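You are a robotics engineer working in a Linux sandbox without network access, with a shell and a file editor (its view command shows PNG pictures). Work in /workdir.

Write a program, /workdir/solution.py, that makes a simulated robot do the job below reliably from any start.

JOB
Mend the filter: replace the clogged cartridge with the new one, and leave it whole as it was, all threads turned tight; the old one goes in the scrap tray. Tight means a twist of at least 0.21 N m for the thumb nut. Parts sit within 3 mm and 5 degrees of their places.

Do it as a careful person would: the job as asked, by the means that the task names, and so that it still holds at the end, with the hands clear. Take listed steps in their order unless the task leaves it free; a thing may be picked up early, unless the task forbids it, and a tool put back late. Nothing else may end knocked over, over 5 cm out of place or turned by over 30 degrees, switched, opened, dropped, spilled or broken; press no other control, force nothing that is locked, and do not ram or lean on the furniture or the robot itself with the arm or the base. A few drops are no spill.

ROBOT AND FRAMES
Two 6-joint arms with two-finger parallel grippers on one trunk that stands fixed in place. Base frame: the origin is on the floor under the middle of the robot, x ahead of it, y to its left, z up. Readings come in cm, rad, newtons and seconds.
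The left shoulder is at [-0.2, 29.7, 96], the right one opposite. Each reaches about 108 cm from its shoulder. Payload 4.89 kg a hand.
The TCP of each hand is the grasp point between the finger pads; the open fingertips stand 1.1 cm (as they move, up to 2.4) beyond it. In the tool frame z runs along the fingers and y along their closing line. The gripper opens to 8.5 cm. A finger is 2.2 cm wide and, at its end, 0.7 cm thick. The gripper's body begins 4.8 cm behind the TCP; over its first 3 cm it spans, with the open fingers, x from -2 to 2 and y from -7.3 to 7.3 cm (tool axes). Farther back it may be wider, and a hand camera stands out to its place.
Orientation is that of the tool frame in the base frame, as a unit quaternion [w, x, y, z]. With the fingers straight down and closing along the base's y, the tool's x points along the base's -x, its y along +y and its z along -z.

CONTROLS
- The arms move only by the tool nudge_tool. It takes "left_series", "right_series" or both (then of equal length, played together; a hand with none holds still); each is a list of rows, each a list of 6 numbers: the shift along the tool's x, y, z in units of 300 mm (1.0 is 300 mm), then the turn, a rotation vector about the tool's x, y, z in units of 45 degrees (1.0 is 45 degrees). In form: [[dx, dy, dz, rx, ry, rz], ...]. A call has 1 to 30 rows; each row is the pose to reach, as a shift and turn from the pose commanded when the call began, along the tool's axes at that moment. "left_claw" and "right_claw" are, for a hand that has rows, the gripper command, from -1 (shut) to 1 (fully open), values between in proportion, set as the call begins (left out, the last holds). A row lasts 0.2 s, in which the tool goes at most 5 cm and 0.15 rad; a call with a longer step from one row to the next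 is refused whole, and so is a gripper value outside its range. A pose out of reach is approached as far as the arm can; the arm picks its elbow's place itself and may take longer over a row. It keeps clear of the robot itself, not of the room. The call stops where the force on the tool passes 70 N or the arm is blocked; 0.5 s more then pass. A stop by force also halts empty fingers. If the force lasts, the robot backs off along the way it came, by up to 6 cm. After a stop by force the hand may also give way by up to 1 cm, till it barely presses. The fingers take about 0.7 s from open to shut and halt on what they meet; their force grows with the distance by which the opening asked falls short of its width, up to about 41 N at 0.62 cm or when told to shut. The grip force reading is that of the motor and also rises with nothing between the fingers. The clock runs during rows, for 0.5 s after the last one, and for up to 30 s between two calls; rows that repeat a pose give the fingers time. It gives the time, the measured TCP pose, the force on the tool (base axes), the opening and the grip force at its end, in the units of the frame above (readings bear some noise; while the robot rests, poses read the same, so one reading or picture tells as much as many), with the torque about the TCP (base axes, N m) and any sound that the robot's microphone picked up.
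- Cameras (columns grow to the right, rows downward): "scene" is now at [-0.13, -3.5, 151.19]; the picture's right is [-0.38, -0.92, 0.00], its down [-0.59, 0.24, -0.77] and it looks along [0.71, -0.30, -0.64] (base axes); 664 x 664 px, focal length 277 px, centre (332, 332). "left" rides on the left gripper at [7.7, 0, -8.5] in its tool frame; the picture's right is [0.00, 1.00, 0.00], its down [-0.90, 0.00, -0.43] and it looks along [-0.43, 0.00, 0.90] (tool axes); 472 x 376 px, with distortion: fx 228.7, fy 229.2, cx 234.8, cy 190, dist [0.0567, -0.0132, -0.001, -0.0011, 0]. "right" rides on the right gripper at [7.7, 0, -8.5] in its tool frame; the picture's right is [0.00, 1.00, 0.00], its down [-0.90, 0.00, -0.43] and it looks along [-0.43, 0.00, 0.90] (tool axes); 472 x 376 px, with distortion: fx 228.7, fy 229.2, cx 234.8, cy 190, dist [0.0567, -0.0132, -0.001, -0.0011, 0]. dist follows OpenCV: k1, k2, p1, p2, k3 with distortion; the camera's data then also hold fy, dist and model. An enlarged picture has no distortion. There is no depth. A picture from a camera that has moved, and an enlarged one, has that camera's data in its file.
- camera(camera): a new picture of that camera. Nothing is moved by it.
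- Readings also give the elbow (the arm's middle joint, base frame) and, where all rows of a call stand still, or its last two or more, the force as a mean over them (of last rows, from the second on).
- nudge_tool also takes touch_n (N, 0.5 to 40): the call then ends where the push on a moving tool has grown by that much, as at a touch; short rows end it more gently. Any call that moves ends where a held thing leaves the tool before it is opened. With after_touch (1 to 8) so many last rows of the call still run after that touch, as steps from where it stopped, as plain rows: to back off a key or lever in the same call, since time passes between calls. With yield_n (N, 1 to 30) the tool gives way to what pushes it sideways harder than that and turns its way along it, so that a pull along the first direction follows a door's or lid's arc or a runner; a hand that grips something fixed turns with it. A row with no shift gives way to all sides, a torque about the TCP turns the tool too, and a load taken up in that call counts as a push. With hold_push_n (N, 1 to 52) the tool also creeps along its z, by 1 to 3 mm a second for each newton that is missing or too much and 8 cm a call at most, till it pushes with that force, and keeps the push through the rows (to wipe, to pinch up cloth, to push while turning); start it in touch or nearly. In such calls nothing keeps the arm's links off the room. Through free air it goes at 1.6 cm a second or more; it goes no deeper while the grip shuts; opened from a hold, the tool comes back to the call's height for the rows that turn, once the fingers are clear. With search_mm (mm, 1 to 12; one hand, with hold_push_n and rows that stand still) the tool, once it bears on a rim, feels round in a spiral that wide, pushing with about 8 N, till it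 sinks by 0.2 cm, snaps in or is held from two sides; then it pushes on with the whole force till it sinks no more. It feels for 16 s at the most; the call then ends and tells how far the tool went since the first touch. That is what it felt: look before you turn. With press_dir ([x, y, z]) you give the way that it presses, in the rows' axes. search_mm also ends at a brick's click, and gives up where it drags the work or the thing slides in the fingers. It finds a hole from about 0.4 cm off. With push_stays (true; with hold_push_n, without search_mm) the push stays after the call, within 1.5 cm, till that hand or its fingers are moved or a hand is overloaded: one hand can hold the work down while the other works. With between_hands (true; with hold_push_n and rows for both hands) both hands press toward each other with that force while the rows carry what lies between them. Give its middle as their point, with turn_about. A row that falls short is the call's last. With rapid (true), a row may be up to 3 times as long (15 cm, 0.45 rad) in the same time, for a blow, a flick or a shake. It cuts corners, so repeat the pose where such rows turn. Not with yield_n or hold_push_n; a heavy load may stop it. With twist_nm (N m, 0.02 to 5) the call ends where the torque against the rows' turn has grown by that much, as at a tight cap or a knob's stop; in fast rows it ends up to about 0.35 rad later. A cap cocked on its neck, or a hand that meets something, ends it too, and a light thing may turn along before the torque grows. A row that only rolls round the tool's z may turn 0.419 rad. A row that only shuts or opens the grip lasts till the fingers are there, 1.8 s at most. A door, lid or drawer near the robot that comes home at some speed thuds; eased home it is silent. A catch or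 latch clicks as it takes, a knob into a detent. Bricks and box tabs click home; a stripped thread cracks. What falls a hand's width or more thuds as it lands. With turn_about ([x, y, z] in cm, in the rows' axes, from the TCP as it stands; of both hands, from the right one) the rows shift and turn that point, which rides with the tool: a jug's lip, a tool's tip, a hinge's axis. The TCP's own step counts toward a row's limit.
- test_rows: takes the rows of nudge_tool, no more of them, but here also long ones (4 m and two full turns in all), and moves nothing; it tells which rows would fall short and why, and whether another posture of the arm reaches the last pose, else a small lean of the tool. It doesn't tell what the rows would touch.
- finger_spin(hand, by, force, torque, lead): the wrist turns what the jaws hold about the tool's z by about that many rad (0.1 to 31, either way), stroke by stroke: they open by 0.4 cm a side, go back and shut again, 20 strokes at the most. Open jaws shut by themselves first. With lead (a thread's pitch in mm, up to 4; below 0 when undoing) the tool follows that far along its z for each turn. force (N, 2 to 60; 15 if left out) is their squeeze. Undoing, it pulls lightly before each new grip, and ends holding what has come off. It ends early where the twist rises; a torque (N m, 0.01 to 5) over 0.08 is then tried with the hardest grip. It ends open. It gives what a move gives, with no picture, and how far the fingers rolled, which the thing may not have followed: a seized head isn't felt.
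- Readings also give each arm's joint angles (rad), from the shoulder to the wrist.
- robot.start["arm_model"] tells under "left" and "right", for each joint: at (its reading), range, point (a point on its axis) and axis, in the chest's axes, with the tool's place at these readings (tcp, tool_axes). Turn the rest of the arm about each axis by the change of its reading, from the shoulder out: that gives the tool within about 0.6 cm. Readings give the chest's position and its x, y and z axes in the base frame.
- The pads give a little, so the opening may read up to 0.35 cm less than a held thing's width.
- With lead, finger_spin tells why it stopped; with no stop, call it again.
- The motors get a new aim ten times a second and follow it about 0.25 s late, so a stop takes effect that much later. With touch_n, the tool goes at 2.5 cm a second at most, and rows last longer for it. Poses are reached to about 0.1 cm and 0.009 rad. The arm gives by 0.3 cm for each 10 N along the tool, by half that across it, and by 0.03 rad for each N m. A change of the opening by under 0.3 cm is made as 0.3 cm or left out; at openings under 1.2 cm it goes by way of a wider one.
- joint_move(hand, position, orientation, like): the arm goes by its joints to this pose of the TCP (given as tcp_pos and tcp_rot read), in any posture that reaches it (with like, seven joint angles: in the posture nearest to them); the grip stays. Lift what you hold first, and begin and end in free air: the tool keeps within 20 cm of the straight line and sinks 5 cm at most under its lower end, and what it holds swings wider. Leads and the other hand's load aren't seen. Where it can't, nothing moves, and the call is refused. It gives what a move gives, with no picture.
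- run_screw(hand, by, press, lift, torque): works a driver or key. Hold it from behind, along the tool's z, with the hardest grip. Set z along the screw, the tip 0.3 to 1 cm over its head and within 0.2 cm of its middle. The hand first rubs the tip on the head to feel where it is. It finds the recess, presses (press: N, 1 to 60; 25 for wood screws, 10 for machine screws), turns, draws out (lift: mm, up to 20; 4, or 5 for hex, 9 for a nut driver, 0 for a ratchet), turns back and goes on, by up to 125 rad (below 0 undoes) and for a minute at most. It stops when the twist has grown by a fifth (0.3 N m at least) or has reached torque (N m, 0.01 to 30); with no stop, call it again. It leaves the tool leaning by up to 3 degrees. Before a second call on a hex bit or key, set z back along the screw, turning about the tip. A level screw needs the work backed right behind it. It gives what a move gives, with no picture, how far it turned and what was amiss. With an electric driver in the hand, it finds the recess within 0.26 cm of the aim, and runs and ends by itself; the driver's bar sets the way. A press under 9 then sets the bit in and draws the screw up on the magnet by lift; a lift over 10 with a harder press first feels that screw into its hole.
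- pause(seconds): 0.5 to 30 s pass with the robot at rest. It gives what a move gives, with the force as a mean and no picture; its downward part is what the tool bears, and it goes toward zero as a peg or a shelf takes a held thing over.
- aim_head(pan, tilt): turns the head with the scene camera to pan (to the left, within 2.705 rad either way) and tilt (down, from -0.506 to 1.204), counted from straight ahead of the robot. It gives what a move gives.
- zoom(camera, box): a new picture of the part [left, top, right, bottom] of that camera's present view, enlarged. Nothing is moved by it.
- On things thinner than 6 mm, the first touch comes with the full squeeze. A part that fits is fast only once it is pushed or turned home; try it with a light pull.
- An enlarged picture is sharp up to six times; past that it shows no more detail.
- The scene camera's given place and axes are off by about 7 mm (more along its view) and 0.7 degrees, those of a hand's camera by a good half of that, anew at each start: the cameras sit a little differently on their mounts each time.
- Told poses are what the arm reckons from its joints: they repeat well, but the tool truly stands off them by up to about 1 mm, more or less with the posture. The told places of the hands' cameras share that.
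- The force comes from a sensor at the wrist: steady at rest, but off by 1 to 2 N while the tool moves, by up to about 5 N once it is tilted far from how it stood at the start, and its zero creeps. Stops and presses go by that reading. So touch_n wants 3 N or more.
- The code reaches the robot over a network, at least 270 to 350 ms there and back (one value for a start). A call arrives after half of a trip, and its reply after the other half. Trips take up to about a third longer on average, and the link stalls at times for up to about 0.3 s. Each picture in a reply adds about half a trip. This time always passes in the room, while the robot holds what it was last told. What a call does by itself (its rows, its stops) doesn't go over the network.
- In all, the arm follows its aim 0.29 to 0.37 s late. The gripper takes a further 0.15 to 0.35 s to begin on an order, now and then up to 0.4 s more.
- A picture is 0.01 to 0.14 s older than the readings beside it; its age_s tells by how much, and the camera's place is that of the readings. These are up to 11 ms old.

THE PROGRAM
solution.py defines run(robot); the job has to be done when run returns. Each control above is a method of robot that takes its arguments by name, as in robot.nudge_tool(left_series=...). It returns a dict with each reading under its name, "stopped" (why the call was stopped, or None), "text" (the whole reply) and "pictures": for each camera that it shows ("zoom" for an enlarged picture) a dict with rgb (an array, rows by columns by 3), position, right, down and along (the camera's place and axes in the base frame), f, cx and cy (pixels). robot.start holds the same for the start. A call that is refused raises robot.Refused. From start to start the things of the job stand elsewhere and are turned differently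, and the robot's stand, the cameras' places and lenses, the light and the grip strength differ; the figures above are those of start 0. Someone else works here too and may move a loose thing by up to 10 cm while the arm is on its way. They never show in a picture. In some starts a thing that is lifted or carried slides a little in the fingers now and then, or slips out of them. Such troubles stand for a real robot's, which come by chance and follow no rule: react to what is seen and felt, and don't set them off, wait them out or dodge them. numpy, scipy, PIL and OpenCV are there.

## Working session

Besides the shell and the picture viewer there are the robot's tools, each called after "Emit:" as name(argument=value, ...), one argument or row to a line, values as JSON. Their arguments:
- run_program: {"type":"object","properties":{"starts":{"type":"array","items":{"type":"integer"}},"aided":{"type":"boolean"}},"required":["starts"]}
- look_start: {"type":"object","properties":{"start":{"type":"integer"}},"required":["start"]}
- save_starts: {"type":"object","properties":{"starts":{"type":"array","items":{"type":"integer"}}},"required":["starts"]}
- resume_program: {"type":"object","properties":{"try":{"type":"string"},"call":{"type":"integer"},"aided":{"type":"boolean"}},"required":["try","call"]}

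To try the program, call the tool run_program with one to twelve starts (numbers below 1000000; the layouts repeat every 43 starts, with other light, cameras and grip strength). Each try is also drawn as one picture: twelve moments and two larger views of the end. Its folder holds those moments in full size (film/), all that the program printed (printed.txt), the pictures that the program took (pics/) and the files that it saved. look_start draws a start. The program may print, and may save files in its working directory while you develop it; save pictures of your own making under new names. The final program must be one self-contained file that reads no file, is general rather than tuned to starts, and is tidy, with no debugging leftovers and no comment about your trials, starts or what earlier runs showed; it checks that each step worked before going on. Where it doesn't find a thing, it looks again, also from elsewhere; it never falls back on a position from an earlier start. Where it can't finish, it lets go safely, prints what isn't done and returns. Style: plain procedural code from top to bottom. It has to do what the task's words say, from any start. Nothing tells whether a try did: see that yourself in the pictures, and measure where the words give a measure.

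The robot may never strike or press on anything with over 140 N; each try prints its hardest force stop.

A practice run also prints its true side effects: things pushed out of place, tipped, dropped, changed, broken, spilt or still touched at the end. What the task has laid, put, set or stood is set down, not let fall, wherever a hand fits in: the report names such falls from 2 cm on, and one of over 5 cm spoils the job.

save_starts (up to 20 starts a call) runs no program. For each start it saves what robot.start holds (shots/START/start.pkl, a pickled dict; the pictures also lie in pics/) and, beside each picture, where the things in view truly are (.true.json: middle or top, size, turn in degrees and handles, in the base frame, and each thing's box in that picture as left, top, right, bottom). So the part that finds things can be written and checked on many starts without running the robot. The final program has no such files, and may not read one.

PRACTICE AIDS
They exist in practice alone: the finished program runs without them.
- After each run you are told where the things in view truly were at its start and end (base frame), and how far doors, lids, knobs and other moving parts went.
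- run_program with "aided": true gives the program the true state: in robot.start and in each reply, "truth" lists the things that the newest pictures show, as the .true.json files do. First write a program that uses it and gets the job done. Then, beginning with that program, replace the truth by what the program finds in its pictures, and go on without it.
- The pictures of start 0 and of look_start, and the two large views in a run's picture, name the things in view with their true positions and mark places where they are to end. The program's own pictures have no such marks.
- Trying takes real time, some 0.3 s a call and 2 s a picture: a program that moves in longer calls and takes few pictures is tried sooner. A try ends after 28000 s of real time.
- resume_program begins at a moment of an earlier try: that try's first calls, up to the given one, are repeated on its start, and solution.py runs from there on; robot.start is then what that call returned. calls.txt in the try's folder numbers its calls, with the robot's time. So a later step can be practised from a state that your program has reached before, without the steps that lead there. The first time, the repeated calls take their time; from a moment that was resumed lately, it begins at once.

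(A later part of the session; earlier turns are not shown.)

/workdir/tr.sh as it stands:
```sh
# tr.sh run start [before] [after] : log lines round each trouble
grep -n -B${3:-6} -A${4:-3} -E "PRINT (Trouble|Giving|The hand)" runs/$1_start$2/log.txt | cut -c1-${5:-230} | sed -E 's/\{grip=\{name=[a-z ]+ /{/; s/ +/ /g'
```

```bash
cd /workdir && cat src/i_task.py dev.py
```

```text
# ---------------------------------------------------------------- taking and setting down

def approach(position, axes):
    """The last centimetres to a pose, in stages so that each takes out the error of the one before."""
    for back in (0.8, 0.0):
        if move(position - back * axes[:, 2], axes, 0.45, touch=6):
            shift(-3 * axes[:, 2])
            raise Trouble('the fingers met something on the way in')
    if np.linalg.norm(tool_pose()[0] - position) > 0.08:
        move(position, axes)


def close_on(name, width):
    set_opening(0)
    if abs(opening_now() - width + 0.1) > 0.45:
        set_opening(width + 2)
        raise Trouble(f'the fingers did not close on the {name}')


def is_on_rod(name):
    top, axis = pose_of(name)
    return flat_distance(top - axis * PARTS[name].height / 2, S.foot) < 1.5


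def take(hand):
    """Checks that the part is still there, grips it and lifts it clear."""
    name = hand.grip.name
    part, (top, axis), on_rod = PARTS[name], pose_of(name), is_on_rod(name)
    position, axes = hand_pose(hand.grip, top, axis, hand.spin)
    back = max(4.0, (S.bench + ROD_TOP + 3.5 - position[2]) / -axes[2, 2] if on_rod else 0)
    travel(within_reach(position - back * axes[:, 2], axes), axes, hand.opening)
    view = look(top - axis * part.height * 0.3, 4.5 + 0.1 * part.height)
    if name in S.stack:
        if not fit_filter(view, 0.8):
            refind_filter()
            raise Trouble('the filter has moved')
        top, axis = pose_of(name)
    else:
        forget(name)
        top, axis, share = fit_rims([view], part, top, axis, [0.15, 0.15, 0.04, 0.015, 0.015, 0.015])
        if share < 0.42:
            raise Trouble(f'the {name} is no longer where it was')
    approach(*hand_pose(hand.grip, top, axis, hand.spin))
    close_on(name, hand.grip.width)
    lift(hand.grip, S.bench + ROD_TOP + 1.5 - lowest_point(name, top, axis) if on_rod else 2.5)


def lift(grip, height):
    """Lifts what the fingers have closed on, and puts it back if it is caught."""
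    S.held, start = Record(**vars(grip)), tool_pose()
    if grip.name in S.stack:
        S.stack.remove(grip.name)
    if shift(max(height, 1) * UP, 0.5, touch=12):
        move(*start, 0.5, touch=6)
        let_go()
        raise Trouble(f'the {grip.name} is caught on something')


def let_go():
    grip, S.held = S.held, None
    position, axes = tool_pose()
    S.places[grip.name] = position + axes @ grip.top
    set_opening(grip.width + 1.1)


def set_down(landings):
    """Lowers the held part onto the best of the landings until it rests there, and lets go."""
    name = S.held.name
    check_hold()
    landing = best_landing(S.held, [Record(top=each.top + 0.2 * UP, axis=each.axis, cost=each.cost) for each in landings])
    if landing is None:
        raise Trouble(f'there is no place for the {name}')
    position, axes = hand_pose(S.held, landing.top, landing.axis, landing.hand.spin)
    travel(position + 2.3 * UP, axes)
    check_hold()
    position, axes = hand_pose(S.held, landing.top, landing.axis, landing.hand.spin)
    if move(position + 0.6 * UP, axes, 0.4, touch=4) or not move(position - 1.1 * UP, axes, 0.12, touch=3.5):
        S.blocked_spots.append(landing.top)
        shift(3 * UP)
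        raise Trouble(f'the {name} did not meet the bench where it should')
    let_go()
    if abs(landing.axis[2]) == 1:
        S.poses[name] = right_way_up(name, np.append(S.places[name][:2], landing.top[2] - 0.2), landing.axis)
    set_opening(landing.hand.opening)
    shift(-4 * axes[:, 2])


def transfer(name, landings):
    """Moves the part to the best of the landings, or first moves a part that is in the way."""
    if S.held is not None and S.held.name != name:
        landings = bench_landings(S.held.name)
    if S.held is None:
        hand, top = plan_transfer(name, landings), pose_of(name)[0]
        for other in sorted(S.poses, key=lambda other: flat_distance(S.poses[other][0], top)):
            if hand is None and other != name and flat_distance(S.poses[other][0], top) < 14:
                landings = bench_landings(other)
                hand = plan_transfer(other, landings)
        if hand is None:
            if name in S.poses:
                forget(name)
            raise Trouble(f'the hand cannot get at the {name}')
        take(hand)
    set_down(landings)


def stand_ready(name):
    """Sees to it that the part stands on the bench where a hand from above can take it."""
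    for _ in range(7):
        locate_parts()
        if name in S.poses and S.poses[name][1][2] > 0.9 and not is_on_rod(name) and straight_hand(name) is not None:
            return
        transfer(name, bench_landings(name))
    raise Trouble(f'the {name} could not be stood up')


# ---------------------------------------------------------------- the steps of the job

def reach_for_nut(roll):
    """Brings the open fingers round the nut on the rod, with the wrist at that roll."""
    if not fit_filter(look_at_filter('thumb nut'), 1.5):
        refind_filter()
        raise Trouble('the filter has moved')
    position = pose_of('thumb nut')[0] + 0.9 * UP
    roll_hand(roll - S.reply['right_joint angles'][6], opening=5.0)
    approach(position, swing(tool_pose()[1][:, 2], -UP) @ tool_pose()[1])


def unscrew():
    """Undoes the nut stroke by stroke until a light pull lifts it, and keeps it in the fingers."""
    name, stroke = 'thumb nut', 5.6
    reach_for_nut(stroke / 2)
    for _ in range(16):
        close_on(name, 3.2)
        rise = min(LEAD * stroke / (2 * np.pi), THREAD_LENGTH + 0.1 - S.nut_rise)
        if roll_hand(-stroke, -rise):
            raise Trouble('the hand was stopped while undoing the nut')
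        S.nut_rise += rise
        if S.nut_rise > THREAD_LENGTH - 0.2:
            before = force_now()[2]
            roll_hand(0, -0.3)
            if force_now()[2] > before - 2.5:
                return lift(straight_grip(name), 2.0)
            roll_hand(0, 0.3)
        set_opening(4.0)
        roll_hand(stroke)
    raise Trouble('the nut does not come off')


def remove_nut():
    locate_parts()
    if 'thumb nut' in S.stack:
        unscrew()
    stand_ready('thumb nut')


def in_tray(name):
    top, axis = S.poses[name]
    middle = top - axis * PARTS[name].height / 2
    return max(box_gaps(middle[None], TRAY_SIZE, *S.tray)[:2]) < -2 and lowest_point(name, top, axis) < S.bench + 0.8


def scrap_old_cartridge():
    name = 'old cartridge'
    for _ in range(5):
        find_tray()
        locate_parts()
        if name in S.poses and in_tray(name):
            return
        floor = np.append(S.tray[:2], S.bench + 0.4)
        spots = [floor, floor + 1.2 * unit((S.shoulder - floor) * [1, 1, 0])]
        transfer(name, landings_on(name, spots, 0) + bench_landings(name, 10))
        if name in S.poses:
            forget(name)
    raise Trouble('the old cartridge did not get into the tray')


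def check_straight_hold():
    grip = S.held
    if not check_hold() or grip.axis[2] > -np.cos(0.25) or abs(grip.top[0]) > 0.9 or not -0.5 < grip.top[2] < 1.7:
        raise Trouble(f'the {grip.name} has slid in the fingers')


def lower_onto_rod():
    """Brings the held part over the rod, lowers it to its seat by feel and lets go."""
    name, S.nut_rise = S.held.name, THREAD_LENGTH
    seat, entry = seat_height(name), ROD_TOP + PARTS[name].height

    def over(height, side=0.0):
        return hand_pose(S.held, S.foot + [0, side, height], UP)

    def height_now():
        position, axes = tool_pose()
        return (position + axes @ S.held.top)[2] - S.bench

    position, axes = over(entry + 1.8, np.copysign(9, tool_pose()[0][1] - S.foot[1]))
    travel(within_reach(position, axes), axes)
    if not fit_filter(look(S.foot + 9 * UP, 8), 1.5):
        refind_filter()
        raise Trouble('the filter has moved')
    check_straight_hold()
    move(*over(entry + 1.5), 2.0)
    check_straight_hold()
    stages = [entry + 0.9, entry + 0.3] + [ROD_TOP + 2.7, ROD_TOP + 2.1] * (name == 'bowl') + [seat + 0.8] * (name != 'thumb nut')
    touched = any(move(*over(height), 0.3, touch=5) for height in stages)
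    for touch in (4, 7, 10):
        if touched:
            shift(np.clip(0.015 * force_now() * [1, 1, 0], -0.1, 0.1))
        touched = shift((seat - 0.6 - height_now()) * UP, 0.12, touch=touch)
        if height_now() < seat + 0.3:
            break
    error = height_now() - seat
    if error > 0.3 or not touched:
        shift((entry + 1.5 - height_now()) * UP, 0.5, touch=15)
        raise Trouble(f'the {name} stopped {error:.1f} cm over its seat')
    let_go()
    S.stack.append(name)
    shift(max(3, S.bench + ROD_TOP + 3.5 - tool_pose()[0][2]) * UP)


def mount(name):
    """Puts the part on the rod and checks by eye that it sits there."""
    locate_parts()
    if name not in S.stack:
        stand_ready(name)
        take(straight_hand(name))
        lower_onto_rod()
    view = look_at_filter(name)
    fit_filter(view, 0.8)
    error = seat_error(view, name)
    if error is None or error > 0.25 + THREAD_LENGTH * (name == 'thumb nut'):
        S.stack.remove(name)
        raise Trouble(f'the {name} is not seated')


def final_twist():
    """Turns the nut on in small steps. Returns the highest twist that it bore at rest."""
    set_opening(4.0)
    roll_hand(-1.0 - S.reply['right_joint angles'][6])
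    zeros = [S.reply['right_wrist_torque'][2]]
    for _ in range(2):
        roll_hand(0)
        zeros.append(S.reply['right_wrist_torque'][2])
    close_on('thumb nut', 3.2)
    twists = [0.0, 0.0]
    for _ in range(36):
        roll_hand(0.05 if twists[-1] < 0.32 else 0)
        twists.append(S.reply['right_wrist_torque'][2] - np.mean(zeros))
        if min(twists[-2:]) > 0.3:
            break
    return np.minimum(twists[1:], twists[:-1]).max()


def tighten():
    """Runs the nut down stroke by stroke, turns it tight and checks by eye that it is down."""
    name, stroke, twist = 'thumb nut', 5.6, 0.0
    mount(name)
    reach_for_nut(-stroke / 2)
    for _ in range(14):
        close_on(name, 3.2)
        sink = min(LEAD * stroke / (2 * np.pi), S.nut_rise)
        stopped = roll_hand(stroke, sink, twist_nm=0.12)
        S.nut_rise -= sink
        if stopped:
            twist = final_twist()
        set_opening(4.0)
        if twist > 0.25:
            break
        roll_hand(-stroke / 2 - S.reply['right_joint angles'][6])
    set_opening(6.0)
    shift(4 * UP)
    error = seat_error(look_at_filter(name), name)
    if error is None:
        S.stack.remove(name)
        raise Trouble('the nut is not on the rod')
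    S.nut_rise = max(error, 0)
    if twist < 0.25 or error > 0.25:
        raise Trouble(f'the nut stands {error:.1f} cm high at a twist of {twist:.2f} N m')
    print(f'The thumb nut is tight at {twist:.2f} N m.')


def back_off():
    """Opens the empty hand a little and takes it up and clear."""
    if S.held is None and S.leaflet is not None:
        set_opening(min(opening_now() + 1.2, 8.5))
        position, axes = tool_pose()
        if position[2] < S.bench + ROD_TOP + 3:
            shift(-3.5 * axes[:, 2], 0.5, touch=15)


def persist(step, *arguments):
    """Does a step, and starts it again after a trouble, each time with more variety in the choice of grips."""
    for tries in range(10):
        S.variety = 0.4 * tries
        try:
            if tries:
                back_off()
            return step(*arguments)
        except Trouble as trouble:
            if tries == 9 or isinstance(trouble, Missing):
                raise
            print(f'Trouble: {trouble}; trying again.')


def clear_hands():
    """Raises both hands, and takes the left one aside."""
    for hand in ('left', 'right'):
        position, axes = tool_pose(hand)
        move(np.append(position[:2], max(position[2], S.bench + 40)), axes, hand=hand)
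    move(np.array([48, 42, S.bench + 44]), DOWN, hand='left')


def withdraw():
    """Sets down what is still in the fingers and takes the hand away from the work."""
    if S.held is not None:
        set_down(bench_landings(S.held.name))
    if S.leaflet is not None:
        back_off()
        travel(within_reach(np.array([S.front - 4, S.foot[1] - 15, S.bench + 36]), DOWN), DOWN, 8.5)


def run(robot):
    S.robot, S.reply = robot, robot.start
    picture, (position, axes) = robot.start['pictures']['right'], tool_pose()
    S.camera = Record(eye=(np.array(picture['position']) - position) @ axes, f=picture['f'], size=picture['rgb'].shape[1::-1],
                      axes=np.array([picture['right'], picture['down'], picture['along']]) @ axes,
                      middle=np.array([picture['cx'], picture['cy']]))
    S.shoulder = np.array(robot.start['chest position']) + robot.start['arm_model']['right']['point'][0]
    S.mount, S.bench, S.base_yaw, S.nut_rise = np.zeros(6), 74.0, 0.0, 0.0
    S.foot = S.front = S.leaflet = S.tray = S.board = S.held = None
    S.stack = ['old cartridge', 'seal ring', 'bowl', 'thumb nut']
    S.poses, S.places, S.blocked_spots, S.random = {}, {}, [], np.random.default_rng(0)
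    steps = [('clear the view', clear_hands),
             ('survey the bench', survey),
             ('stand the new cartridge ready', stand_ready, 'new cartridge'),
             ('take off the thumb nut', remove_nut),
             ('take off the bowl', stand_ready, 'bowl'),
             ('take off the seal ring', stand_ready, 'seal ring'),
             ('put the old cartridge in the tray', scrap_old_cartridge),
             ('fit the new cartridge', mount, 'new cartridge'),
             ('fit the seal ring', mount, 'seal ring'),
             ('fit the bowl', mount, 'bowl'),
             ('fit and tighten the thumb nut', tighten)]
    for number, (_, step, *arguments) in enumerate(steps):
        try:
            persist(step, *arguments)
        except Trouble as trouble:
            print(f'Giving up: {trouble}. Not done: ' + '; '.join(left[0] for left in steps[number:]) + '.')
            break
    else:
        print('The filter is mended.')
    try:
        persist(withdraw)
    except Trouble as trouble:
        print(f'The hand could not withdraw: {trouble}.')


# ---- dev logging
import pickle, time, functools
np.set_printoptions(precision=2, suppress=True, linewidth=200)
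DROPS, DROP_CM, SEED = 4, 70, 0
DEV = Record(depth=0, views=[], truth={}, n=0)
TRUE = {'thumb nut': 'thumb nut', 'bowl': 'filter bowl', 'seal ring': 'seal ring', 'old cartridge': 'clogged cartridge', 'new cartridge': 'new cartridge'}
def _short(a):
    if isinstance(a, np.ndarray): return np.array2string(a) if a.size <= 6 else 'arr'
    if isinstance(a, float): return '%.2f' % a
    if isinstance(a, (tuple, list)): return '(' + ','.join(_short(x) for x in a[:4]) + ')' if len(a) < 8 else '[%d]' % len(a)
    if isinstance(a, Record): return '{' + ' '.join(k + '=' + _short(v) for k, v in vars(a).items()) + '}' if not hasattr(a, 'tones') else 'view%d' % a.n
    return str(a)[:60]
_print = print; _LOG = open('log.txt', 'w')
def _log(*a): _print('%6.1f' % S.reply['clock'], ' ' * DEV.depth, *a, flush=True, file=_LOG)
def print(*a): _print(*a); _log('PRINT', *a)
def _trace(name, before=True):
    f = globals()[name]
    def g(*a, **k):
        t = time.process_time()
        if before: _log('>', name, *[_short(x) for x in a])
        DEV.depth += before
        try: r = f(*a, **k)
        finally: DEV.depth -= before
        if not before or r is not None: _log('=', name, *([_short(x) for x in a if isinstance(x, str)] if not before else []), _short(r), '%.1fs' % (time.process_time() - t))
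        return r
    globals()[name] = g
for _n in 'survey calibrate refind_filter look_closely search find_tray take locate lift set_down transfer stand_ready unscrew lower_onto_rod mount final_twist tighten back_off withdraw'.split(): _trace(_n)
for _n in 'fit_mount seat_error plan_transfer fit_box'.split(): _trace(_n, False)
_fit_rims = fit_rims
def fit_rims(views, shape, top, axis, *a, **k):
    r = _fit_rims(views, shape, top, axis, *a, **k)
    DEV.share = r[2]
    for v in views: DEV.views[v.n]['fits'].append((vars(shape), r[0], r[1], r[2]))
    return r
_make_view = make_view
def make_view(p):
    v = _make_view(p); v.n = len(DEV.views)
    DEV.views.append(dict(pic={k: x for k, x in p.items() if k != 'rgb'}, png=cv2.imencode('.png', p['rgb'])[1], fits=[], clock=S.reply['clock'], tool=tool_pose(), opening=opening_now(),
        state={k: (dict(x) if k in ('poses', 'places') else list(x) if k == 'stack' else Record(**vars(x)) if k == 'held' and x else x) for k, x in vars(S).items() if k not in ('robot', 'reply', 'random')}, truth=dict(DEV.last)))
    return v
def _true(name):
    t = DEV.last.get(name)
    return 'true %s tilt %s' % (t['centre'], t['tilt']) if t else ''
_check_hold = check_hold
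def check_hold():
    a, b = S.held.top.copy(), S.held.axis.copy()
    try: return _check_hold()
    finally:
        p, R = tool_pose()
        _log('hold view%d' % (len(DEV.views) - 1), S.held.name, S.held.top, 'd', S.held.top - a, 'tilt', np.degrees(S.held.axis[:2]), 'd%.1f' % np.degrees(angle_between(b, S.held.axis)), 'share %.2f w %.2f' % (DEV.share, opening_now()), p + R @ (S.held.top - S.held.axis * PARTS[S.held.name].height / 2), _true(TRUE[S.held.name]))
_fit_filter = fit_filter
def fit_filter(view, reach):
    a = S.foot; r = _fit_filter(view, reach)
    _log('filter view%d' % view.n, r, S.foot, 'd', (S.foot - a)[:2], 'share %.2f' % DEV.share, _true('filter base')); return r
_fit_part = fit_part
def fit_part(views, name):
    r = _fit_part(views, name)
    fits = sorted((f[3] for f in DEV.views[views[0].n]['fits']), reverse=True)
    _log('part views', [v.n for v in views], name, r and r[0] - r[1] * PARTS[name].height / 2, r and r[1], np.array(fits[:5]), _true(TRUE[name])); return r
_move = move
def move(position, axes, step=4.0, hand='right', opening=None, touch=None):
    if S.held is not None and not touch: _log('carry', position, axes[:, 2])
    d = np.linalg.norm(position - tool_pose()[0])
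    if DROPS and S.held is not None and not touch and d > 2 and DEV.drops < DROPS and DEV.rng.random() < d / DROP_CM * (2 if max(position[2], tool_pose()[0][2]) > 88 else .5):
        DEV.drops += 1; poses = poses_between(tool_pose(), (position, axes), 0.8); k = DEV.rng.integers(len(poses))
        held = S.held; _move(*poses[max(0, k - 4)], step); S.held = None
        p0, R0 = tool_pose(); ps = poses_between((p0, R0), poses[min(len(poses) - 1, k + 4)], step)
        _send([[*(p - p0) @ R0, *Rotation.from_matrix(R0.T @ r).as_rotvec()] for p, r in ps] + [], 'right', held.width + 1.0)
        _log('DEVDROP', held.name, tool_pose()[0] - S.foot); set_opening(0); S.held = held; lose_hold()
    return _move(position, axes, step, hand, opening, touch)
_send = send
def send(rows, hand='right', opening=None, **k):
    try: return _send(rows, hand, opening, **k)
    finally:
        r = S.reply
        if r['stopped'] or k or 'sound' in r['text'] or 'thud' in r['text'] or DEV.verbose:
            extra = [l.replace('(right hand): ','')[:60] for l in r['text'].split('\n') if not l.startswith(('left_', 'right_', 'chest', 'head', 'clock', 'right joints', 'left joints'))]
            _log('send', len(rows), k, tool_pose()[0], 'F', force_now(), 'Tz', r['right_wrist_torque'][2], 'w', opening_now(), extra or '')
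DEV.verbose = False
class _Robot:
    def __init__(self, r): self.r = r
    def __getattr__(self, n):
        f = getattr(self.r, n)
        if n != 'zoom': return f
        def g(**k):
            r = f(**k); DEV.last = {t['name']: t for t in r.get('truth', []) if 'centre' in t}; return r
        return g
_run = run
def run(robot):
    DEV.last = {}; DEV.drops = 0; DEV.rng = np.random.default_rng(int(robot.start['pictures']['right']['rgb'].sum()) + SEED)
    try: _run(_Robot(robot))
    finally:
        _log('state', {k: _short(getattr(S, k)) for k in ('bench', 'front', 'leaflet', 'tray', 'board', 'base_yaw', 'mount')}, 'cpu %.0f' % time.process_time())
        pickle.dump(DEV.views, open('views.pkl', 'wb'))
```

```bash
cd /workdir && cat dv.py ed.py; sh tr.sh 024 7 10 3 | head -70
```

```text
# draw dev views: python dv.py run_folder out n1 n2 ...
import sys; from off import *
import __main__; __main__.Record=Record
def loadrun(d):
    return pickle.load(open(glob.glob(d+'*/views.pkl')[0] if not glob.glob(d+'/views.pkl') else d+'/views.pkl','rb'))
def view_of(e):
    for k,x in e['state'].items(): setattr(S,k,x)
    p=dict(e['pic']); p['rgb']=cv2.imdecode(e['png'],1); v=make_view(p); v.rgb=p['rgb']
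    P,R=e['tool']
    for piece in finger_pieces(e['opening']): paint(v.blind,v,piece@R.T+P)
    return v
if __name__=='__main__':
    V=loadrun(sys.argv[1]); ims=[]
    for n in sys.argv[3:]:
        e=V[int(n)]; v=view_of(e); im=v.rgb.copy()
        cs=cv2.findContours(v.blind,cv2.RETR_LIST,cv2.CHAIN_APPROX_NONE)[0]; cv2.drawContours(im,cs,-1,(255,0,255),1)
        if e['fits']:
            sh,t,a,s=max(e['fits'],key=lambda f:f[3]); draw(v,Record(**sh),t,a,1,im)
            cv2.putText(im,'%.2f'%s,(5,45),0,.7,(255,255,0),2)
        cv2.putText(im,'%s t%.0f'%(n,e['clock']),(5,20),0,.7,(255,255,0),2)
        ims.append(cv2.resize(im,(560,int(560*im.shape[0]/im.shape[1])),interpolation=cv2.INTER_AREA)[:446])
    h=max(i.shape[0] for i in ims); ims=[np.pad(i,((0,h-i.shape[0]),(0,0),(0,0))) for i in ims]
    c=min(len(ims),3 if len(ims)!=4 else 2)
    while len(ims)%c: ims.append(0*ims[0])
    cv2.imwrite(sys.argv[2],np.vstack([np.hstack(ims[i:i+c]) for i in range(0,len(ims),c)])[...,::-1])
def sub(p,a,b):
    p='/workdir/src/'+p if '/' not in p and p!='dev.py' else p
    s=open(p).read(); assert s.count(a)>=1,(p,a); open(p,'w').write(s.replace(a,b))
def cut(p,a,b,new):
    p='/workdir/src/'+p if '/' not in p and p!='dev.py' else p
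    s=open(p).read(); i=s.index(a); j=s.index(b,i) if b else len(s); open(p,'w').write(s[:i]+new+s[j:])
31- 111.0 send 4 {'touch_n': 6} [ 86.51 -15.71 90.82] F [0.01 0.15 0.04] Tz 0.04 w 5.05 
32- 195.7 > lift {name=thumb nut top=[0. 0. 0.9] axis=[ 0. 0. -1.] width=3.20} 2.00
33- 197.9 send 7 {'touch_n': 12} [ 86.5 -15.67 93.87] F [-0.27 0.13 -1.29] Tz 0.03 w 3.14 
34- 197.9 > stand_ready thumb nut
35- 197.9 > transfer thumb nut [33]
36- 197.9 > set_down [33]
37- 197.9 hold view18 thumb nut [-0.1 -0.03 1.01] d [-0.1 -0.03 0.11] tilt [1.78 0.01] d1.8 share 0.90 w 3.14 [ 86.38 -15.62 91.96] true [86.5, -15.7, 92.0] tilt 0
38- 197.9 carry [ 87.96 -27.58 93.87] [-0. -0. -1.]
39- 200.9 carry [ 87.96 -27.58 79.36] [-0. -0. -1.]
40- 205.0 DEVDROP thumb nut [ 1.49 -11.81 5.39]
41: 207.1 PRINT Trouble: the thumb nut slipped out of the fingers; trying again.
42- 207.1 > back_off
43- 211.8 send 10 {'touch_n': 15} [ 87.93 -27.55 82.9 ] F [-0.1 0.34 -0.38] Tz 0.01 w 1.19 
44- 211.8 > locate thumb nut
--
62- 238.8 send 10 {'touch_n': 6} [ 86.43 -15.7 90. ] F [ 0.26 0.29 -0.02] Tz 0.03 w 5.41 
63- 240.4 send 4 {'touch_n': 6} [ 86.52 -15.72 89.32] F [ 0.11 -0.08 0.15] Tz 0.02 w 5.41 
64- 244.0 > lift {name=bowl top=[0. 0. 1.1] axis=[ 0. 0. -1.] width=3.20} 12.80
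65- 250.4 send 22 {'touch_n': 12} [ 86.44 -15.7 102. ] F [-0.08 0.47 -1.4 ] Tz 0.02 w 3.2 
66- 250.4 > set_down [30]
67- 250.4 hold view26 bowl [-0.07 0.04 1.11] d [-0.07 0.04 0.01] tilt [0.33 0.03] d0.3 share 0.78 w 3.20 [ 86.5 -15.63 95.84] true [86.5, -15.7, 95.8] tilt 0
68- 250.4 carry [ 85.48 -24.65 102. ] [-0. 0. -1.]
69- 253.2 carry [ 89.48 -24.65 91.76] [-0. 0. -1.]
70- 255.4 carry [ 88.43 -34.47 91.76] [-0.01 0. -1. ]
71- 258.1 DEVDROP bowl [ 2.7 -12.73 17.77]
72: 260.4 PRINT Trouble: the bowl slipped out of the fingers; trying again.
73- 260.4 > back_off
74- 265.4 send 10 {'touch_n': 15} [ 89.15 -28.44 95.25] F [-0.27 0.04 -0.23] Tz 0.02 w 1.19 
75- 265.4 > stand_ready bowl
--
88- 284.7 = search ([ 96.44 -18.05 75.06],[ 0.47 -0.36 -0.8 ]) 1.6s
89- 284.7 > locate new cartridge
90- 289.4 > search new cartridge (view35)
91- 289.4 > look_closely new cartridge [ 89. -42.49 76.55]
92- 294.4 part views [36, 37] new cartridge [ 88.56 -42.48 77.32] [-0. -0. 1.] [0.69 0.69] true [88.6, -42.5, 77.3] tilt 0
93- 294.4 = look_closely ([ 88.55 -42.48 80.62],[-0. -0. 1.]) 0.4s
94- 294.4 = search ([ 88.55 -42.48 80.62],[-0. -0. 1.]) 0.4s
95- 294.4 > transfer bowl [30]
96- 294.4 = plan_transfer bowl {top=[2.9 0. 5.97] axis=[0.5 0. 0.87] width=6.40} spin=0.00 opening=8.50 cost=2.17} 0.8s
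97- 294.4 > take {top=[2.9 0. 5.97] axis=[0.5 0. 0.87] width=6.40} spin=0.00 opening=8.50 cost=2.17}
98: 305.6 PRINT Trouble: the bowl is no longer where it was; trying again.
99- 305.6 > back_off
100- 310.4 send 10 {'touch_n': 15} [ 92.96 -15.33 88.15] F [ 0.55 0.21 -0.54] Tz 0.01 w 8.48 
101- 310.4 > stand_ready bowl
102- 310.4 > locate bowl
103- 315.7 > search bowl (view39)
104- 315.7 > look_closely bowl [ 93.06 -15.7 76.55]
105- 320.8 part views [40, 41] bowl [ 93.49 -13.74 78.97] [ 0.38 0.21 -0.9 ] [0.52 0.51 0.5 0.5 0.4 ] true [94.0, -14.2, 79.2] tilt 149
106- 320.8 = look_closely ([ 95.4 -12.69 74.42],[ 0.38 0.21 -0.9 ]) 1.0s
107- 320.8 = search ([ 95.4 -12.69 74.42],[ 0.38 0.21 -0.9 ]) 1.0s
108- 320.8 > transfer bowl [30]
109- 320.8 = plan_transfer bowl {top=[4.25 0. 8.31] axis=[0.5 0. 0.87] width=6.40} spin=-1.05 opening=8.50 cost=2.47} 0.6s
110- 320.8 > take {top=[4.25 0. 8.31] axis=[0.5 0. 0.87] width=6.40} spin=-1.05 opening=8.50 cost=2.47}
111: 330.9 PRINT Trouble: the bowl is no longer where it was; trying again.
112- 330.9 > back_off
113- 335.4 send 9 {'touch_n': 15} [ 91.33 -12.55 90.28] F [ 0.34 -0.21 -0.64] Tz -0.01 w 8.48 
114- 335.4 > stand_ready bowl
115- 335.4 > locate bowl
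116- 340.2 > search bowl (view43)
117- 340.2 > look_closely bowl [ 93.97 -15.7 76.55]
118- 345.2 part views [44, 45] bowl None None [0.53 0.52 0.52 0.52 0.42] true [94.0, -14.2, 79.2] tilt 149
119- 350.4 part views [46, 47] bowl [ 94.67 -15.24 79.32] [ 0.62 -0.14 -0.78] [0.64 0.48 0.45 0.43 0.41] true [94.0, -14.2, 79.2] tilt 149
120- 350.4 = look_closely ([ 97.78 -15.94 75.4 ],[ 0.62 -0.14 -0.78]) 1.6s
121- 350.4 = search ([ 97.78 -15.94 75.4 ],[ 0.62 -0.14 -0.78]) 1.6s
122- 350.4 > transfer bowl [30]
123- 350.4 = plan_transfer bowl {top=[5.46 0. 7.46] axis=[0.64 0. 0.77] width=6.40} spin=0.26 opening=8.50 cost=2.38} 0.6s
124- 350.4 > take {top=[5.46 0. 7.46] axis=[0.64 0. 0.77] width=6.40} spin=0.26 opening=8.50 cost=2.38}
125: 362.1 PRINT Trouble: the bowl is no longer where it was; trying again.
126- 362.1 > back_off
127- 366.7 send 9 {'touch_n': 15} [ 92.19 -16.05 90.36] F [ 0.5 -0.22 0.16] Tz 0.04 w 8.48 
```

```bash
cd /workdir && python dv.py runs/024_start7 v/a.png 40 41 42 44 46 47; sh tr.sh 024 8 8 1 | head -90
```

```text
51- 231.7 send 10 {'touch_n': 6} [ 77.96 -27.39 90.07] F [-0.26 0.3 0.32] Tz 0.0 w 5.44 
52- 233.4 send 4 {'touch_n': 6} [ 77.97 -27.38 89.29] F [-0.08 0.39 0.47] Tz 0.01 w 5.44 
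53- 235.5 > lift {name=bowl top=[0. 0. 1.1] axis=[ 0. 0. -1.] width=3.20} 12.80
54- 242.0 send 22 {'touch_n': 12} [ 78.03 -27.37 102.05] F [-0.14 0.37 -1.59] Tz -0.01 w 3.16 
55- 242.0 > set_down [30]
56- 242.0 hold view21 bowl [ 0.01 -0.04 1.17] d [ 0.01 -0.04 0.07] tilt [0.11 0.07] d0.1 share 0.79 w 3.16 [ 78.03 -27.4 95.83] 
57- 242.0 carry [ 78.54 -18.38 102.05] [ 0. 0. -1.]
58- 245.6 DEVDROP bowl [ 0.41 6.09 27.96]
59: 247.7 PRINT Trouble: the bowl slipped out of the fingers; trying again.
60- 247.7 > back_off
--
79- 282.4 > lift {name=bowl top=[8.37 0. 2.43] axis=[0.98 0. 0.17] width=6.40} 11.74
80- 288.4 send 22 {'touch_n': 12} [ 77.85 -26.58 99.87] F [-1.19 -1.5 -1.75] Tz -0.19 w 6.32 
81- 288.4 > set_down [30]
82- 288.4 hold view29 bowl [ 8.37 -0.01 3.47] d [ 0. -0.01 1.04] tilt [55.01 0.05] d6.2 share 0.14 w 6.32 [ 78.09 -26.41 95.8 ] 
83- 288.4 carry [ 78.65 -17.62 99.87] [ 0.25 0.85 -0.46]
84- 291.9 carry [ 74.65 -17.62 90.71] [ 0.25 0.85 -0.46]
85- 294.0 carry [76.32 1.21 90.71] [ 0.16 -0.34 -0.93]
86- 297.0 DEVDROP bowl [-2.88 14.58 16.67]
87: 299.6 PRINT Trouble: the bowl slipped out of the fingers; trying again.
88- 299.6 > back_off
--
128- 374.8 send 4 {'touch_n': 6} [ 77.24 -27.29 84.98] F [-0.76 -0.01 0.24] Tz 0.09 w 7.04 
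129- 378.4 > lift {name=old cartridge top=[-0.4 0. 0.6] axis=[-0.5 0. -0.87] width=4.80} 12.80
130- 384.9 send 22 {'touch_n': 12} [ 77.36 -27.16 97.76] F [-1.01 -0.05 -1.39] Tz 0.04 w 4.68 
131- 384.9 > set_down [75]
132- 384.9 hold view41 old cartridge [ 0.47 -0.03 2.18] d [ 0.87 -0.03 1.58] tilt [-28.39 0.31] d0.4 share 0.73 w 4.68 [ 78.03 -27.36 92.34] 
133- 384.9 carry [ 77.36 -27.16 99.69] [ 0.48 -0.13 -0.87]
134- 387.5 carry [79.1 16.41 99.69] [ 0.43 0.25 -0.87]
135- 391.0 DEVDROP old cartridge [-0.37 4.97 25.63]
136: 393.1 PRINT Trouble: the old cartridge slipped out of the fingers; trying again.
137- 393.1 > back_off
--
215- 543.9 > take {top=[0. 0. 1.2] axis=[ 0. 0. -1.] width=3.80} spin=0.26 opening=6.00 cost=1.28}
216- 550.8 send 9 {'touch_n': 6} [79.4 -2.71 77.47] F [-0.2 0.56 0.49] Tz 0.0 w 6.04 
217- 552.5 send 4 {'touch_n': 6} [79.45 -2.73 76.63] F [0.18 0.65 0.52] Tz 0.01 w 6.04 
218- 554.8 > lift {name=seal ring top=[0. 0. 1.2] axis=[ 0. 0. -1.] width=3.80} 2.50
219- 557.3 send 8 {'touch_n': 12} [79.45 -2.72 79.15] F [-0.12 0.33 -0.46] Tz -0.01 w 3.72 
220- 557.3 > lower_onto_rod
221- 557.3 carry [ 77.96 -18.39 93.76] [ 0. 0. -1.]
222- 561.6 DEVDROP seal ring [-0.01 9.06 19.66]
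223: 564.3 PRINT Trouble: the seal ring slipped out of the fingers; trying again.
224- 564.3 > back_off
--
242- 595.1 part views [86, 87] seal ring None None [0.36 0.32 0.23 0.22 0.22] 
243- 600.2 part views [88, 89] seal ring [ 77.52 -14.89 75.92] [-0.28 0.81 0.52] [0.43 0.43 0.43 0.42 0.38] 
244- 600.2 = look_closely ([ 77.32 -14.32 76.29],[-0.28 0.81 0.52]) 1.0s
245- 600.2 = search ([ 77.32 -14.32 76.29],[-0.28 0.81 0.52]) 1.0s
246- 600.2 > stand_ready seal ring
247- 600.2 > transfer seal ring [45]
248- 600.2 = plan_transfer seal ring {top=[0.13 0. 1.6 ] axis=[-0.64 0. -0.77] width=3.80} spin=2.62 opening=6.00 cost=2.77} 1.2s
249- 600.2 > take {top=[0.13 0. 1.6 ] axis=[-0.64 0. -0.77] width=3.80} spin=2.62 opening=6.00 cost=2.77}
250: 606.3 PRINT Trouble: the seal ring is no longer where it was; trying again.
251- 606.3 > back_off
--
257- 620.3 part views [92, 93] seal ring None None [0.36 0.32 0.23 0.23 0.23] 
258- 625.8 part views [94, 95] seal ring [ 77.53 -14.89 75.87] [-0.27 0.8 0.53] [0.42 0.42 0.42 0.42 0.37] 
259- 625.8 = look_closely ([ 77.34 -14.33 76.24],[-0.27 0.8 0.53]) 0.8s
260- 625.8 = search ([ 77.34 -14.33 76.24],[-0.27 0.8 0.53]) 0.8s
261- 625.8 > stand_ready seal ring
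262- 625.8 > transfer seal ring [45]
263- 625.8 = plan_transfer seal ring {top=[-0.13 0. 1.6 ] axis=[ 0.64 0. -0.77] width=3.80} spin=-0.52 opening=6.00 cost=2.84} 0.9s
264- 625.8 > take {top=[-0.13 0. 1.6 ] axis=[ 0.64 0. -0.77] width=3.80} spin=-0.52 opening=6.00 cost=2.84}
265: 631.5 PRINT Trouble: the seal ring is no longer where it was; trying again.
266- 631.5 > back_off
--
272- 646.0 part views [98, 99] seal ring None None [0.37 0.34 0.24 0.23 0.23] 
273- 651.5 part views [100, 101] seal ring [ 77.52 -14.87 75.94] [-0.28 0.81 0.52] [0.44 0.43 0.43 0.43 0.39] 
274- 651.5 = look_closely ([ 77.33 -14.31 76.31],[-0.28 0.81 0.52]) 1.0s
275- 651.5 = search ([ 77.33 -14.31 76.31],[-0.28 0.81 0.52]) 1.1s
276- 651.5 > stand_ready seal ring
277- 651.5 > transfer seal ring [45]
278- 651.5 = plan_transfer seal ring {top=[0.13 0. 1.6 ] axis=[-0.64 0. -0.77] width=3.80} spin=2.62 opening=6.00 cost=2.56} 0.8s
279- 651.5 > take {top=[0.13 0. 1.6 ] axis=[-0.64 0. -0.77] width=3.80} spin=2.62 opening=6.00 cost=2.56}
280: 657.2 PRINT Trouble: the seal ring is no longer where it was; trying again.
281- 657.2 > back_off
--
287- 671.5 part views [104, 105] seal ring None None [0.36 0.32 0.23 0.22 0.22] 
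288- 677.3 part views [106, 107] seal ring [ 77.53 -14.9 75.88] [-0.29 0.79 0.54] [0.42 0.42 0.42 0.41 0.38] 
289- 677.3 = look_closely ([ 77.33 -14.34 76.26],[-0.29 0.79 0.54]) 1.2s
290- 677.3 = search ([ 77.33 -14.34 76.26],[-0.29 0.79 0.54]) 1.2s
291- 677.3 > stand_ready seal ring
292- 677.3 > transfer seal ring [45]
293- 677.3 = plan_transfer seal ring {top=[0.13 0. 1.6 ] axis=[-0.64 0. -0.77] width=3.80} spin=2.62 opening=6.00 cost=2.63} 0.8s
294- 677.3 > take {top=[0.13 0. 1.6 ] axis=[-0.64 0. -0.77] width=3.80} spin=2.62 opening=6.00 cost=2.63}
295: 682.9 PRINT Trouble: the seal ring is no longer where it was; trying again.
296- 682.9 > back_off
--
302- 697.0 part views [110, 111] seal ring None None [0.37 0.34 0.24 0.23 0.22] 
303- 702.8 part views [112, 113] seal ring [ 77.49 -14.87 76. ] [-0.28 0.81 0.51] [0.42 0.42 0.42 0.42 0.38] 
```

View /workdir/v/a.png

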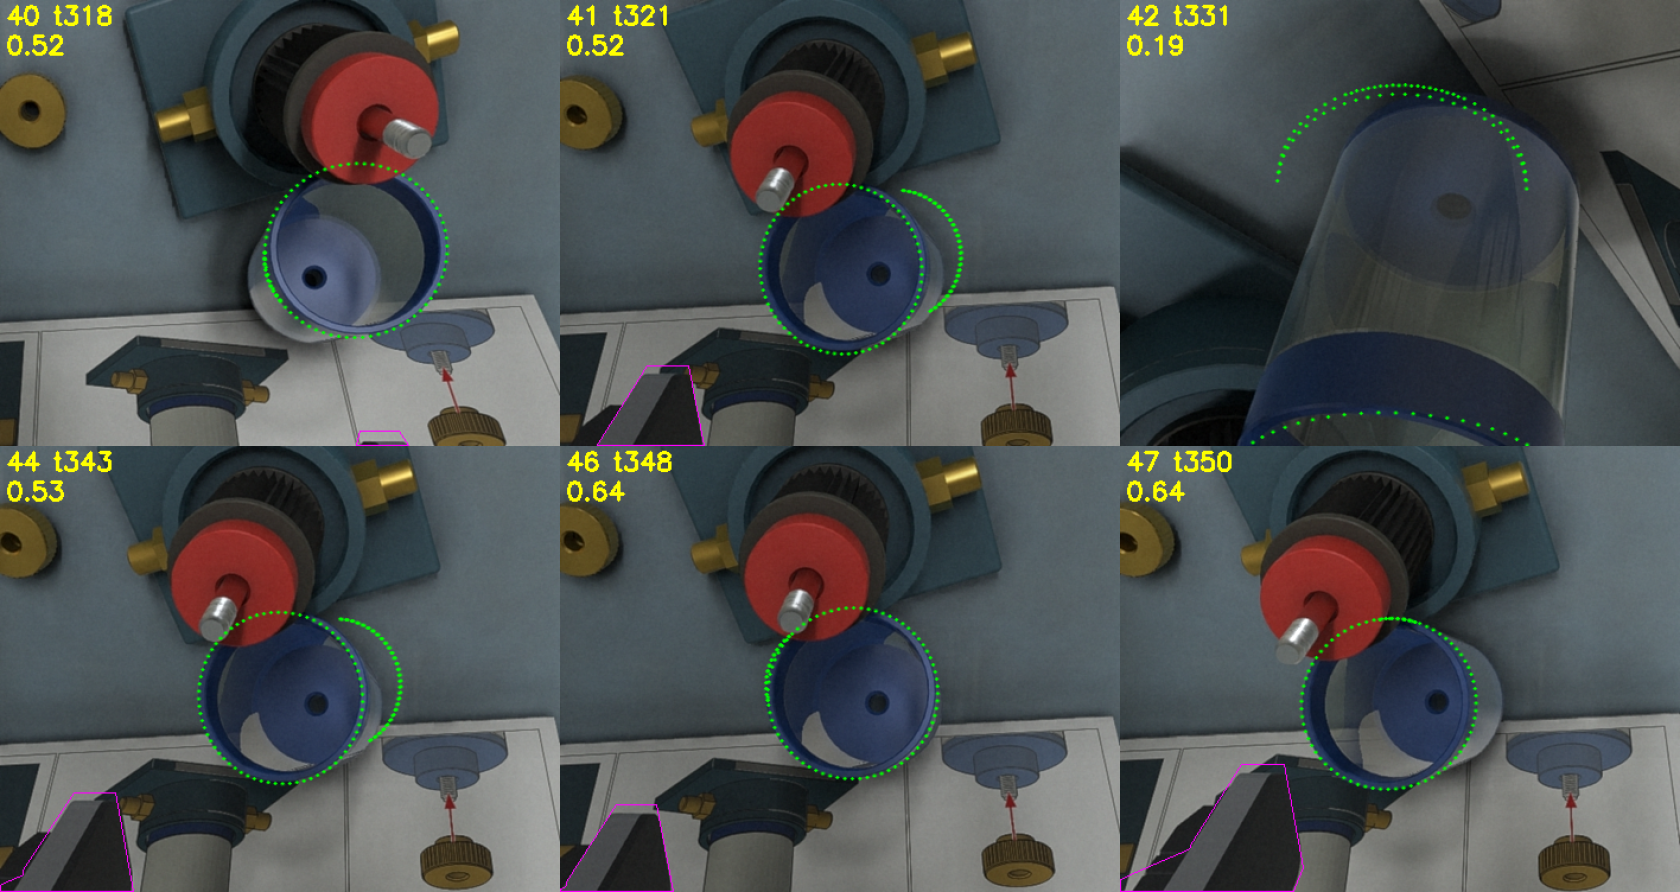

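```bash
cd /workdir && python dv.py runs/024_start8 v/a.png 86 87 88 89 90 29; sh tr.sh 024 11 8 1 | head -50; sh tr.sh 024 12 5 2 | head -90
```

```text
18- 81.9 send 10 {'touch_n': 6} [ 78.73 -50.63 77.85] F [1.01 0.87 0.44] Tz 0.04 w 7.04 
19- 83.7 send 4 {'touch_n': 6} [ 78.74 -50.12 77.27] F [0.86 0.72 0.72] Tz 0.01 w 7.04 
20- 85.9 > lift {name=new cartridge top=[-0.61 0. 0.78] axis=[-0.77 0. -0.64] width=4.80} 2.50
21- 88.6 send 8 {'touch_n': 12} [ 78.72 -50.07 79.81] F [ 0.91 1. -0.24] Tz 0.03 w 4.64 
22- 88.6 > set_down [45]
23- 88.6 hold view15 new cartridge [-0.67 0.01 0.94] d [-0.06 0.01 0.16] tilt [-44.36 -0.15] d0.8 share 0.71 w 4.64 [ 79.16 -46.72 78.69] true [79.2, -46.7, 78.8] tilt 90
24- 88.6 carry [ 77.23 -45.21 83.24] [ 0.75 -0.2 -0.63]
25- 95.1 DEVDROP new cartridge [ -0.31 -18.66 9.2 ]
26: 97.5 PRINT Trouble: the new cartridge slipped out of the fingers; trying again.
27- 97.5 > back_off
--
41- 216.8 send 7 {'touch_n': 12} [ 77.45 -26.53 93.89] F [-0.12 -0.31 -1.61] Tz -0.03 w 3.16 
42- 216.8 > stand_ready thumb nut
43- 216.8 > transfer thumb nut [33]
44- 216.8 > set_down [33]
45- 216.8 hold view20 thumb nut [ 0.02 -0. 0.98] d [ 0.02 -0. 0.08] tilt [1.06 0.02] d1.1 share 0.94 w 3.16 [ 77.45 -26.53 92.01] true [77.5, -26.6, 92.1] tilt 0
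46- 216.8 carry [ 80.63 -18.11 93.89] [-0. 0. -1.]
47- 219.8 carry [ 80.63 -18.11 85.35] [-0. 0. -1.]
48- 223.4 DEVDROP thumb nut [ 3.12 8.4 15.96]
49: 225.7 PRINT Trouble: the thumb nut slipped out of the fingers; trying again.
50- 225.7 > back_off
--
53- 237.4 > search thumb nut (view21)
54- 237.4 > look_closely thumb nut [80.79 -7.51 74.97]
55- 242.9 part views [22, 23] thumb nut [80.7 -6.92 74.87] [-0.01 0. -1. ] [0.77 0.62 0.56 0.43 0.41] true [80.7, -6.9, 74.9] tilt 180
56- 242.9 = look_closely ([80.7 -6.91 73.97],[-0.01 0. -1. ]) 0.8s
57- 242.9 = search ([80.7 -6.91 73.97],[-0.01 0. -1. ]) 0.8s
58- 242.9 > stand_ready thumb nut
59- 242.9 > transfer thumb nut [30]
60- 242.9 = plan_transfer thumb nut None 0.9s
61: 242.9 PRINT Trouble: the hand cannot get at the thumb nut; trying again.
62- 242.9 > back_off
--
64- 248.8 > search thumb nut (view24)
65- 248.8 > look_closely thumb nut [80.74 -7.33 74.97]
66- 254.3 part views [25, 26] thumb nut [80.72 -6.88 74.84] [-0.01 0.01 -1. ] [0.77 0.57 0.42 0.42 0.39] true [80.7, -6.9, 74.9] tilt 180
67- 254.3 = look_closely ([80.71 -6.87 73.94],[-0.01 0.01 -1. ]) 0.7s
68- 254.3 = search ([80.71 -6.87 73.94],[-0.01 0.01 -1. ]) 0.7s
69- 254.3 > stand_ready thumb nut
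70- 254.3 > transfer thumb nut [30]
71- 254.3 = plan_transfer thumb nut None 0.6s
72: 254.3 PRINT Trouble: the hand cannot get at the thumb nut; trying again.
73- 254.3 > back_off
--
75- 259.7 > search thumb nut (view27)
76- 259.7 > look_closely thumb nut [80.73 -7.43 74.97]
77- 265.2 part views [28, 29] thumb nut [80.7 -6.91 74.88] [-0.01 0.01 -1. ] [0.75 0.72 0.42 0.41 0.4 ] true [80.7, -6.9, 74.9] tilt 180
78- 265.2 = look_closely ([80.69 -6.9 73.98],[-0.01 0.01 -1. ]) 0.7s
79- 265.2 = search ([80.69 -6.9 73.98],[-0.01 0.01 -1. ]) 0.7s
80- 265.2 > stand_ready thumb nut
40- 215.6 > set_down [30]
41- 215.6 hold view18 bowl [ 0.07 -0.01 1.15] d [ 0.07 -0.01 0.05] tilt [-0.01 0.3 ] d0.3 share 0.75 w 3.20 [ 82.57 -12.43 95.79] true [82.5, -12.4, 95.8] tilt 0
42- 215.6 carry [ 82.9 -21.41 101.99] [ 0. 0. -1.]
43- 218.4 carry [ 82.9 -21.41 89.76] [ 0. 0. -1.]
44- 221.7 DEVDROP bowl [ 0.19 -8.92 18.01]
45: 223.8 PRINT Trouble: the bowl slipped out of the fingers; trying again.
46- 223.8 > back_off
47- 228.5 send 9 {'touch_n': 15} [ 82.81 -21.37 95.52] F [-0.39 0.45 -0.37] Tz 0.0 w 1.21 
--
68- 262.4 > set_down [30]
69- 262.4 hold view26 bowl [5.81 0.01 1.12] d [0.01 0.01 0.17] tilt [57.3 0.01] d0.1 share 0.66 w 6.28 [ 94.89 -45.83 79.52] true [94.9, -45.7, 79.6] tilt 90
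70- 262.4 carry [ 91.09 -46.56 88.66] [ 0. -0. -1.]
71- 265.2 carry [ 84.02 -60.16 88.66] [ 0. -0. -1.]
72- 268.3 DEVDROP bowl [ 5.99 -38.84 14.72]
73: 270.6 PRINT Trouble: the bowl slipped out of the fingers; trying again.
74- 270.6 > back_off
75- 275.5 send 10 {'touch_n': 15} [ 88.56 -51.29 92.13] F [-0.28 0.26 -0.23] Tz -0.01 w 1.21 
--
97- 306.8 hold view34 bowl [-8.53 -0.01 0.92] d [-0.03 -0.01 -0.03] tilt [-57.29 -0.39] d0.4 share 0.82 w 6.32 [106.4 -47.41 79.55] true [106.3, -47.5, 79.7] tilt 90
98- 306.8 carry [100.71 -50.5 82.32] [ 0.47 -0.17 -0.87]
99- 309.2 carry [ 86.58 -61.17 82.32] [ 0.11 0.49 -0.87]
100- 318.9 carry [ 90.58 -61.17 80.55] [ 0.11 0.49 -0.87]
101- 320.1 send 4 {} [ 87.55 -61.09 81.93] F [-0.3 1.2 -1.6] Tz -0.01 w 6.32 ['the right forearm leant on something, up to 30 N', 'stops so far: 1', 'stopped in row 3 the arm was blocked; the commanded pose is ']
102: 320.1 PRINT Trouble: the arm was stopped (stopped in row 3 (right hand): the arm was blocked; the commanded pose is now the measured one); trying again.
103- 320.1 > back_off
104- 320.1 > stand_ready bowl
--
183- 497.6 > lift {name=new cartridge top=[0. 0. 0.49] axis=[ 0. 0. -1.] width=4.80} 2.50
184- 500.1 send 8 {'touch_n': 12} [ 84.87 -48.73 84.82] F [ 0.15 0.7 -0.8 ] Tz -0.01 w 4.75 ['stops so far: 1']
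185- 500.1 > lower_onto_rod
186- 500.1 carry [ 82.5 -21.52 98.2 ] [ 0. 0. -1.]
187- 503.0 DEVDROP new cartridge [ 2.09 -32.75 12.43]
188: 505.7 PRINT Trouble: the new cartridge slipped out of the fingers; trying again.
189- 505.7 > back_off
190- 510.6 send 10 {'touch_n': 15} [ 84.55 -45.2 90.03] F [ 0.12 0.21 -0.35] Tz -0.01 w 1.21 ['stops so far: 1']
--
275- 672.6 > lift {name=seal ring top=[0. 0. 1.2] axis=[ 0. 0. -1.] width=3.80} 2.50
276- 675.1 send 8 {'touch_n': 12} [ 86.33 -35.06 79.1 ] F [-0.08 0.16 -0.3 ] Tz -0.02 w 3.8 ['stops so far: 1']
277- 675.1 > lower_onto_rod
278- 675.1 carry [ 82.57 -21.52 93.71] [ 0. 0. -1.]
279- 679.2 DEVDROP seal ring [ 0.02 -8.96 19.61]
280: 681.5 PRINT Trouble: the seal ring slipped out of the fingers; trying again.
281- 681.5 > back_off
282- 683.5 > mount seal ring
```

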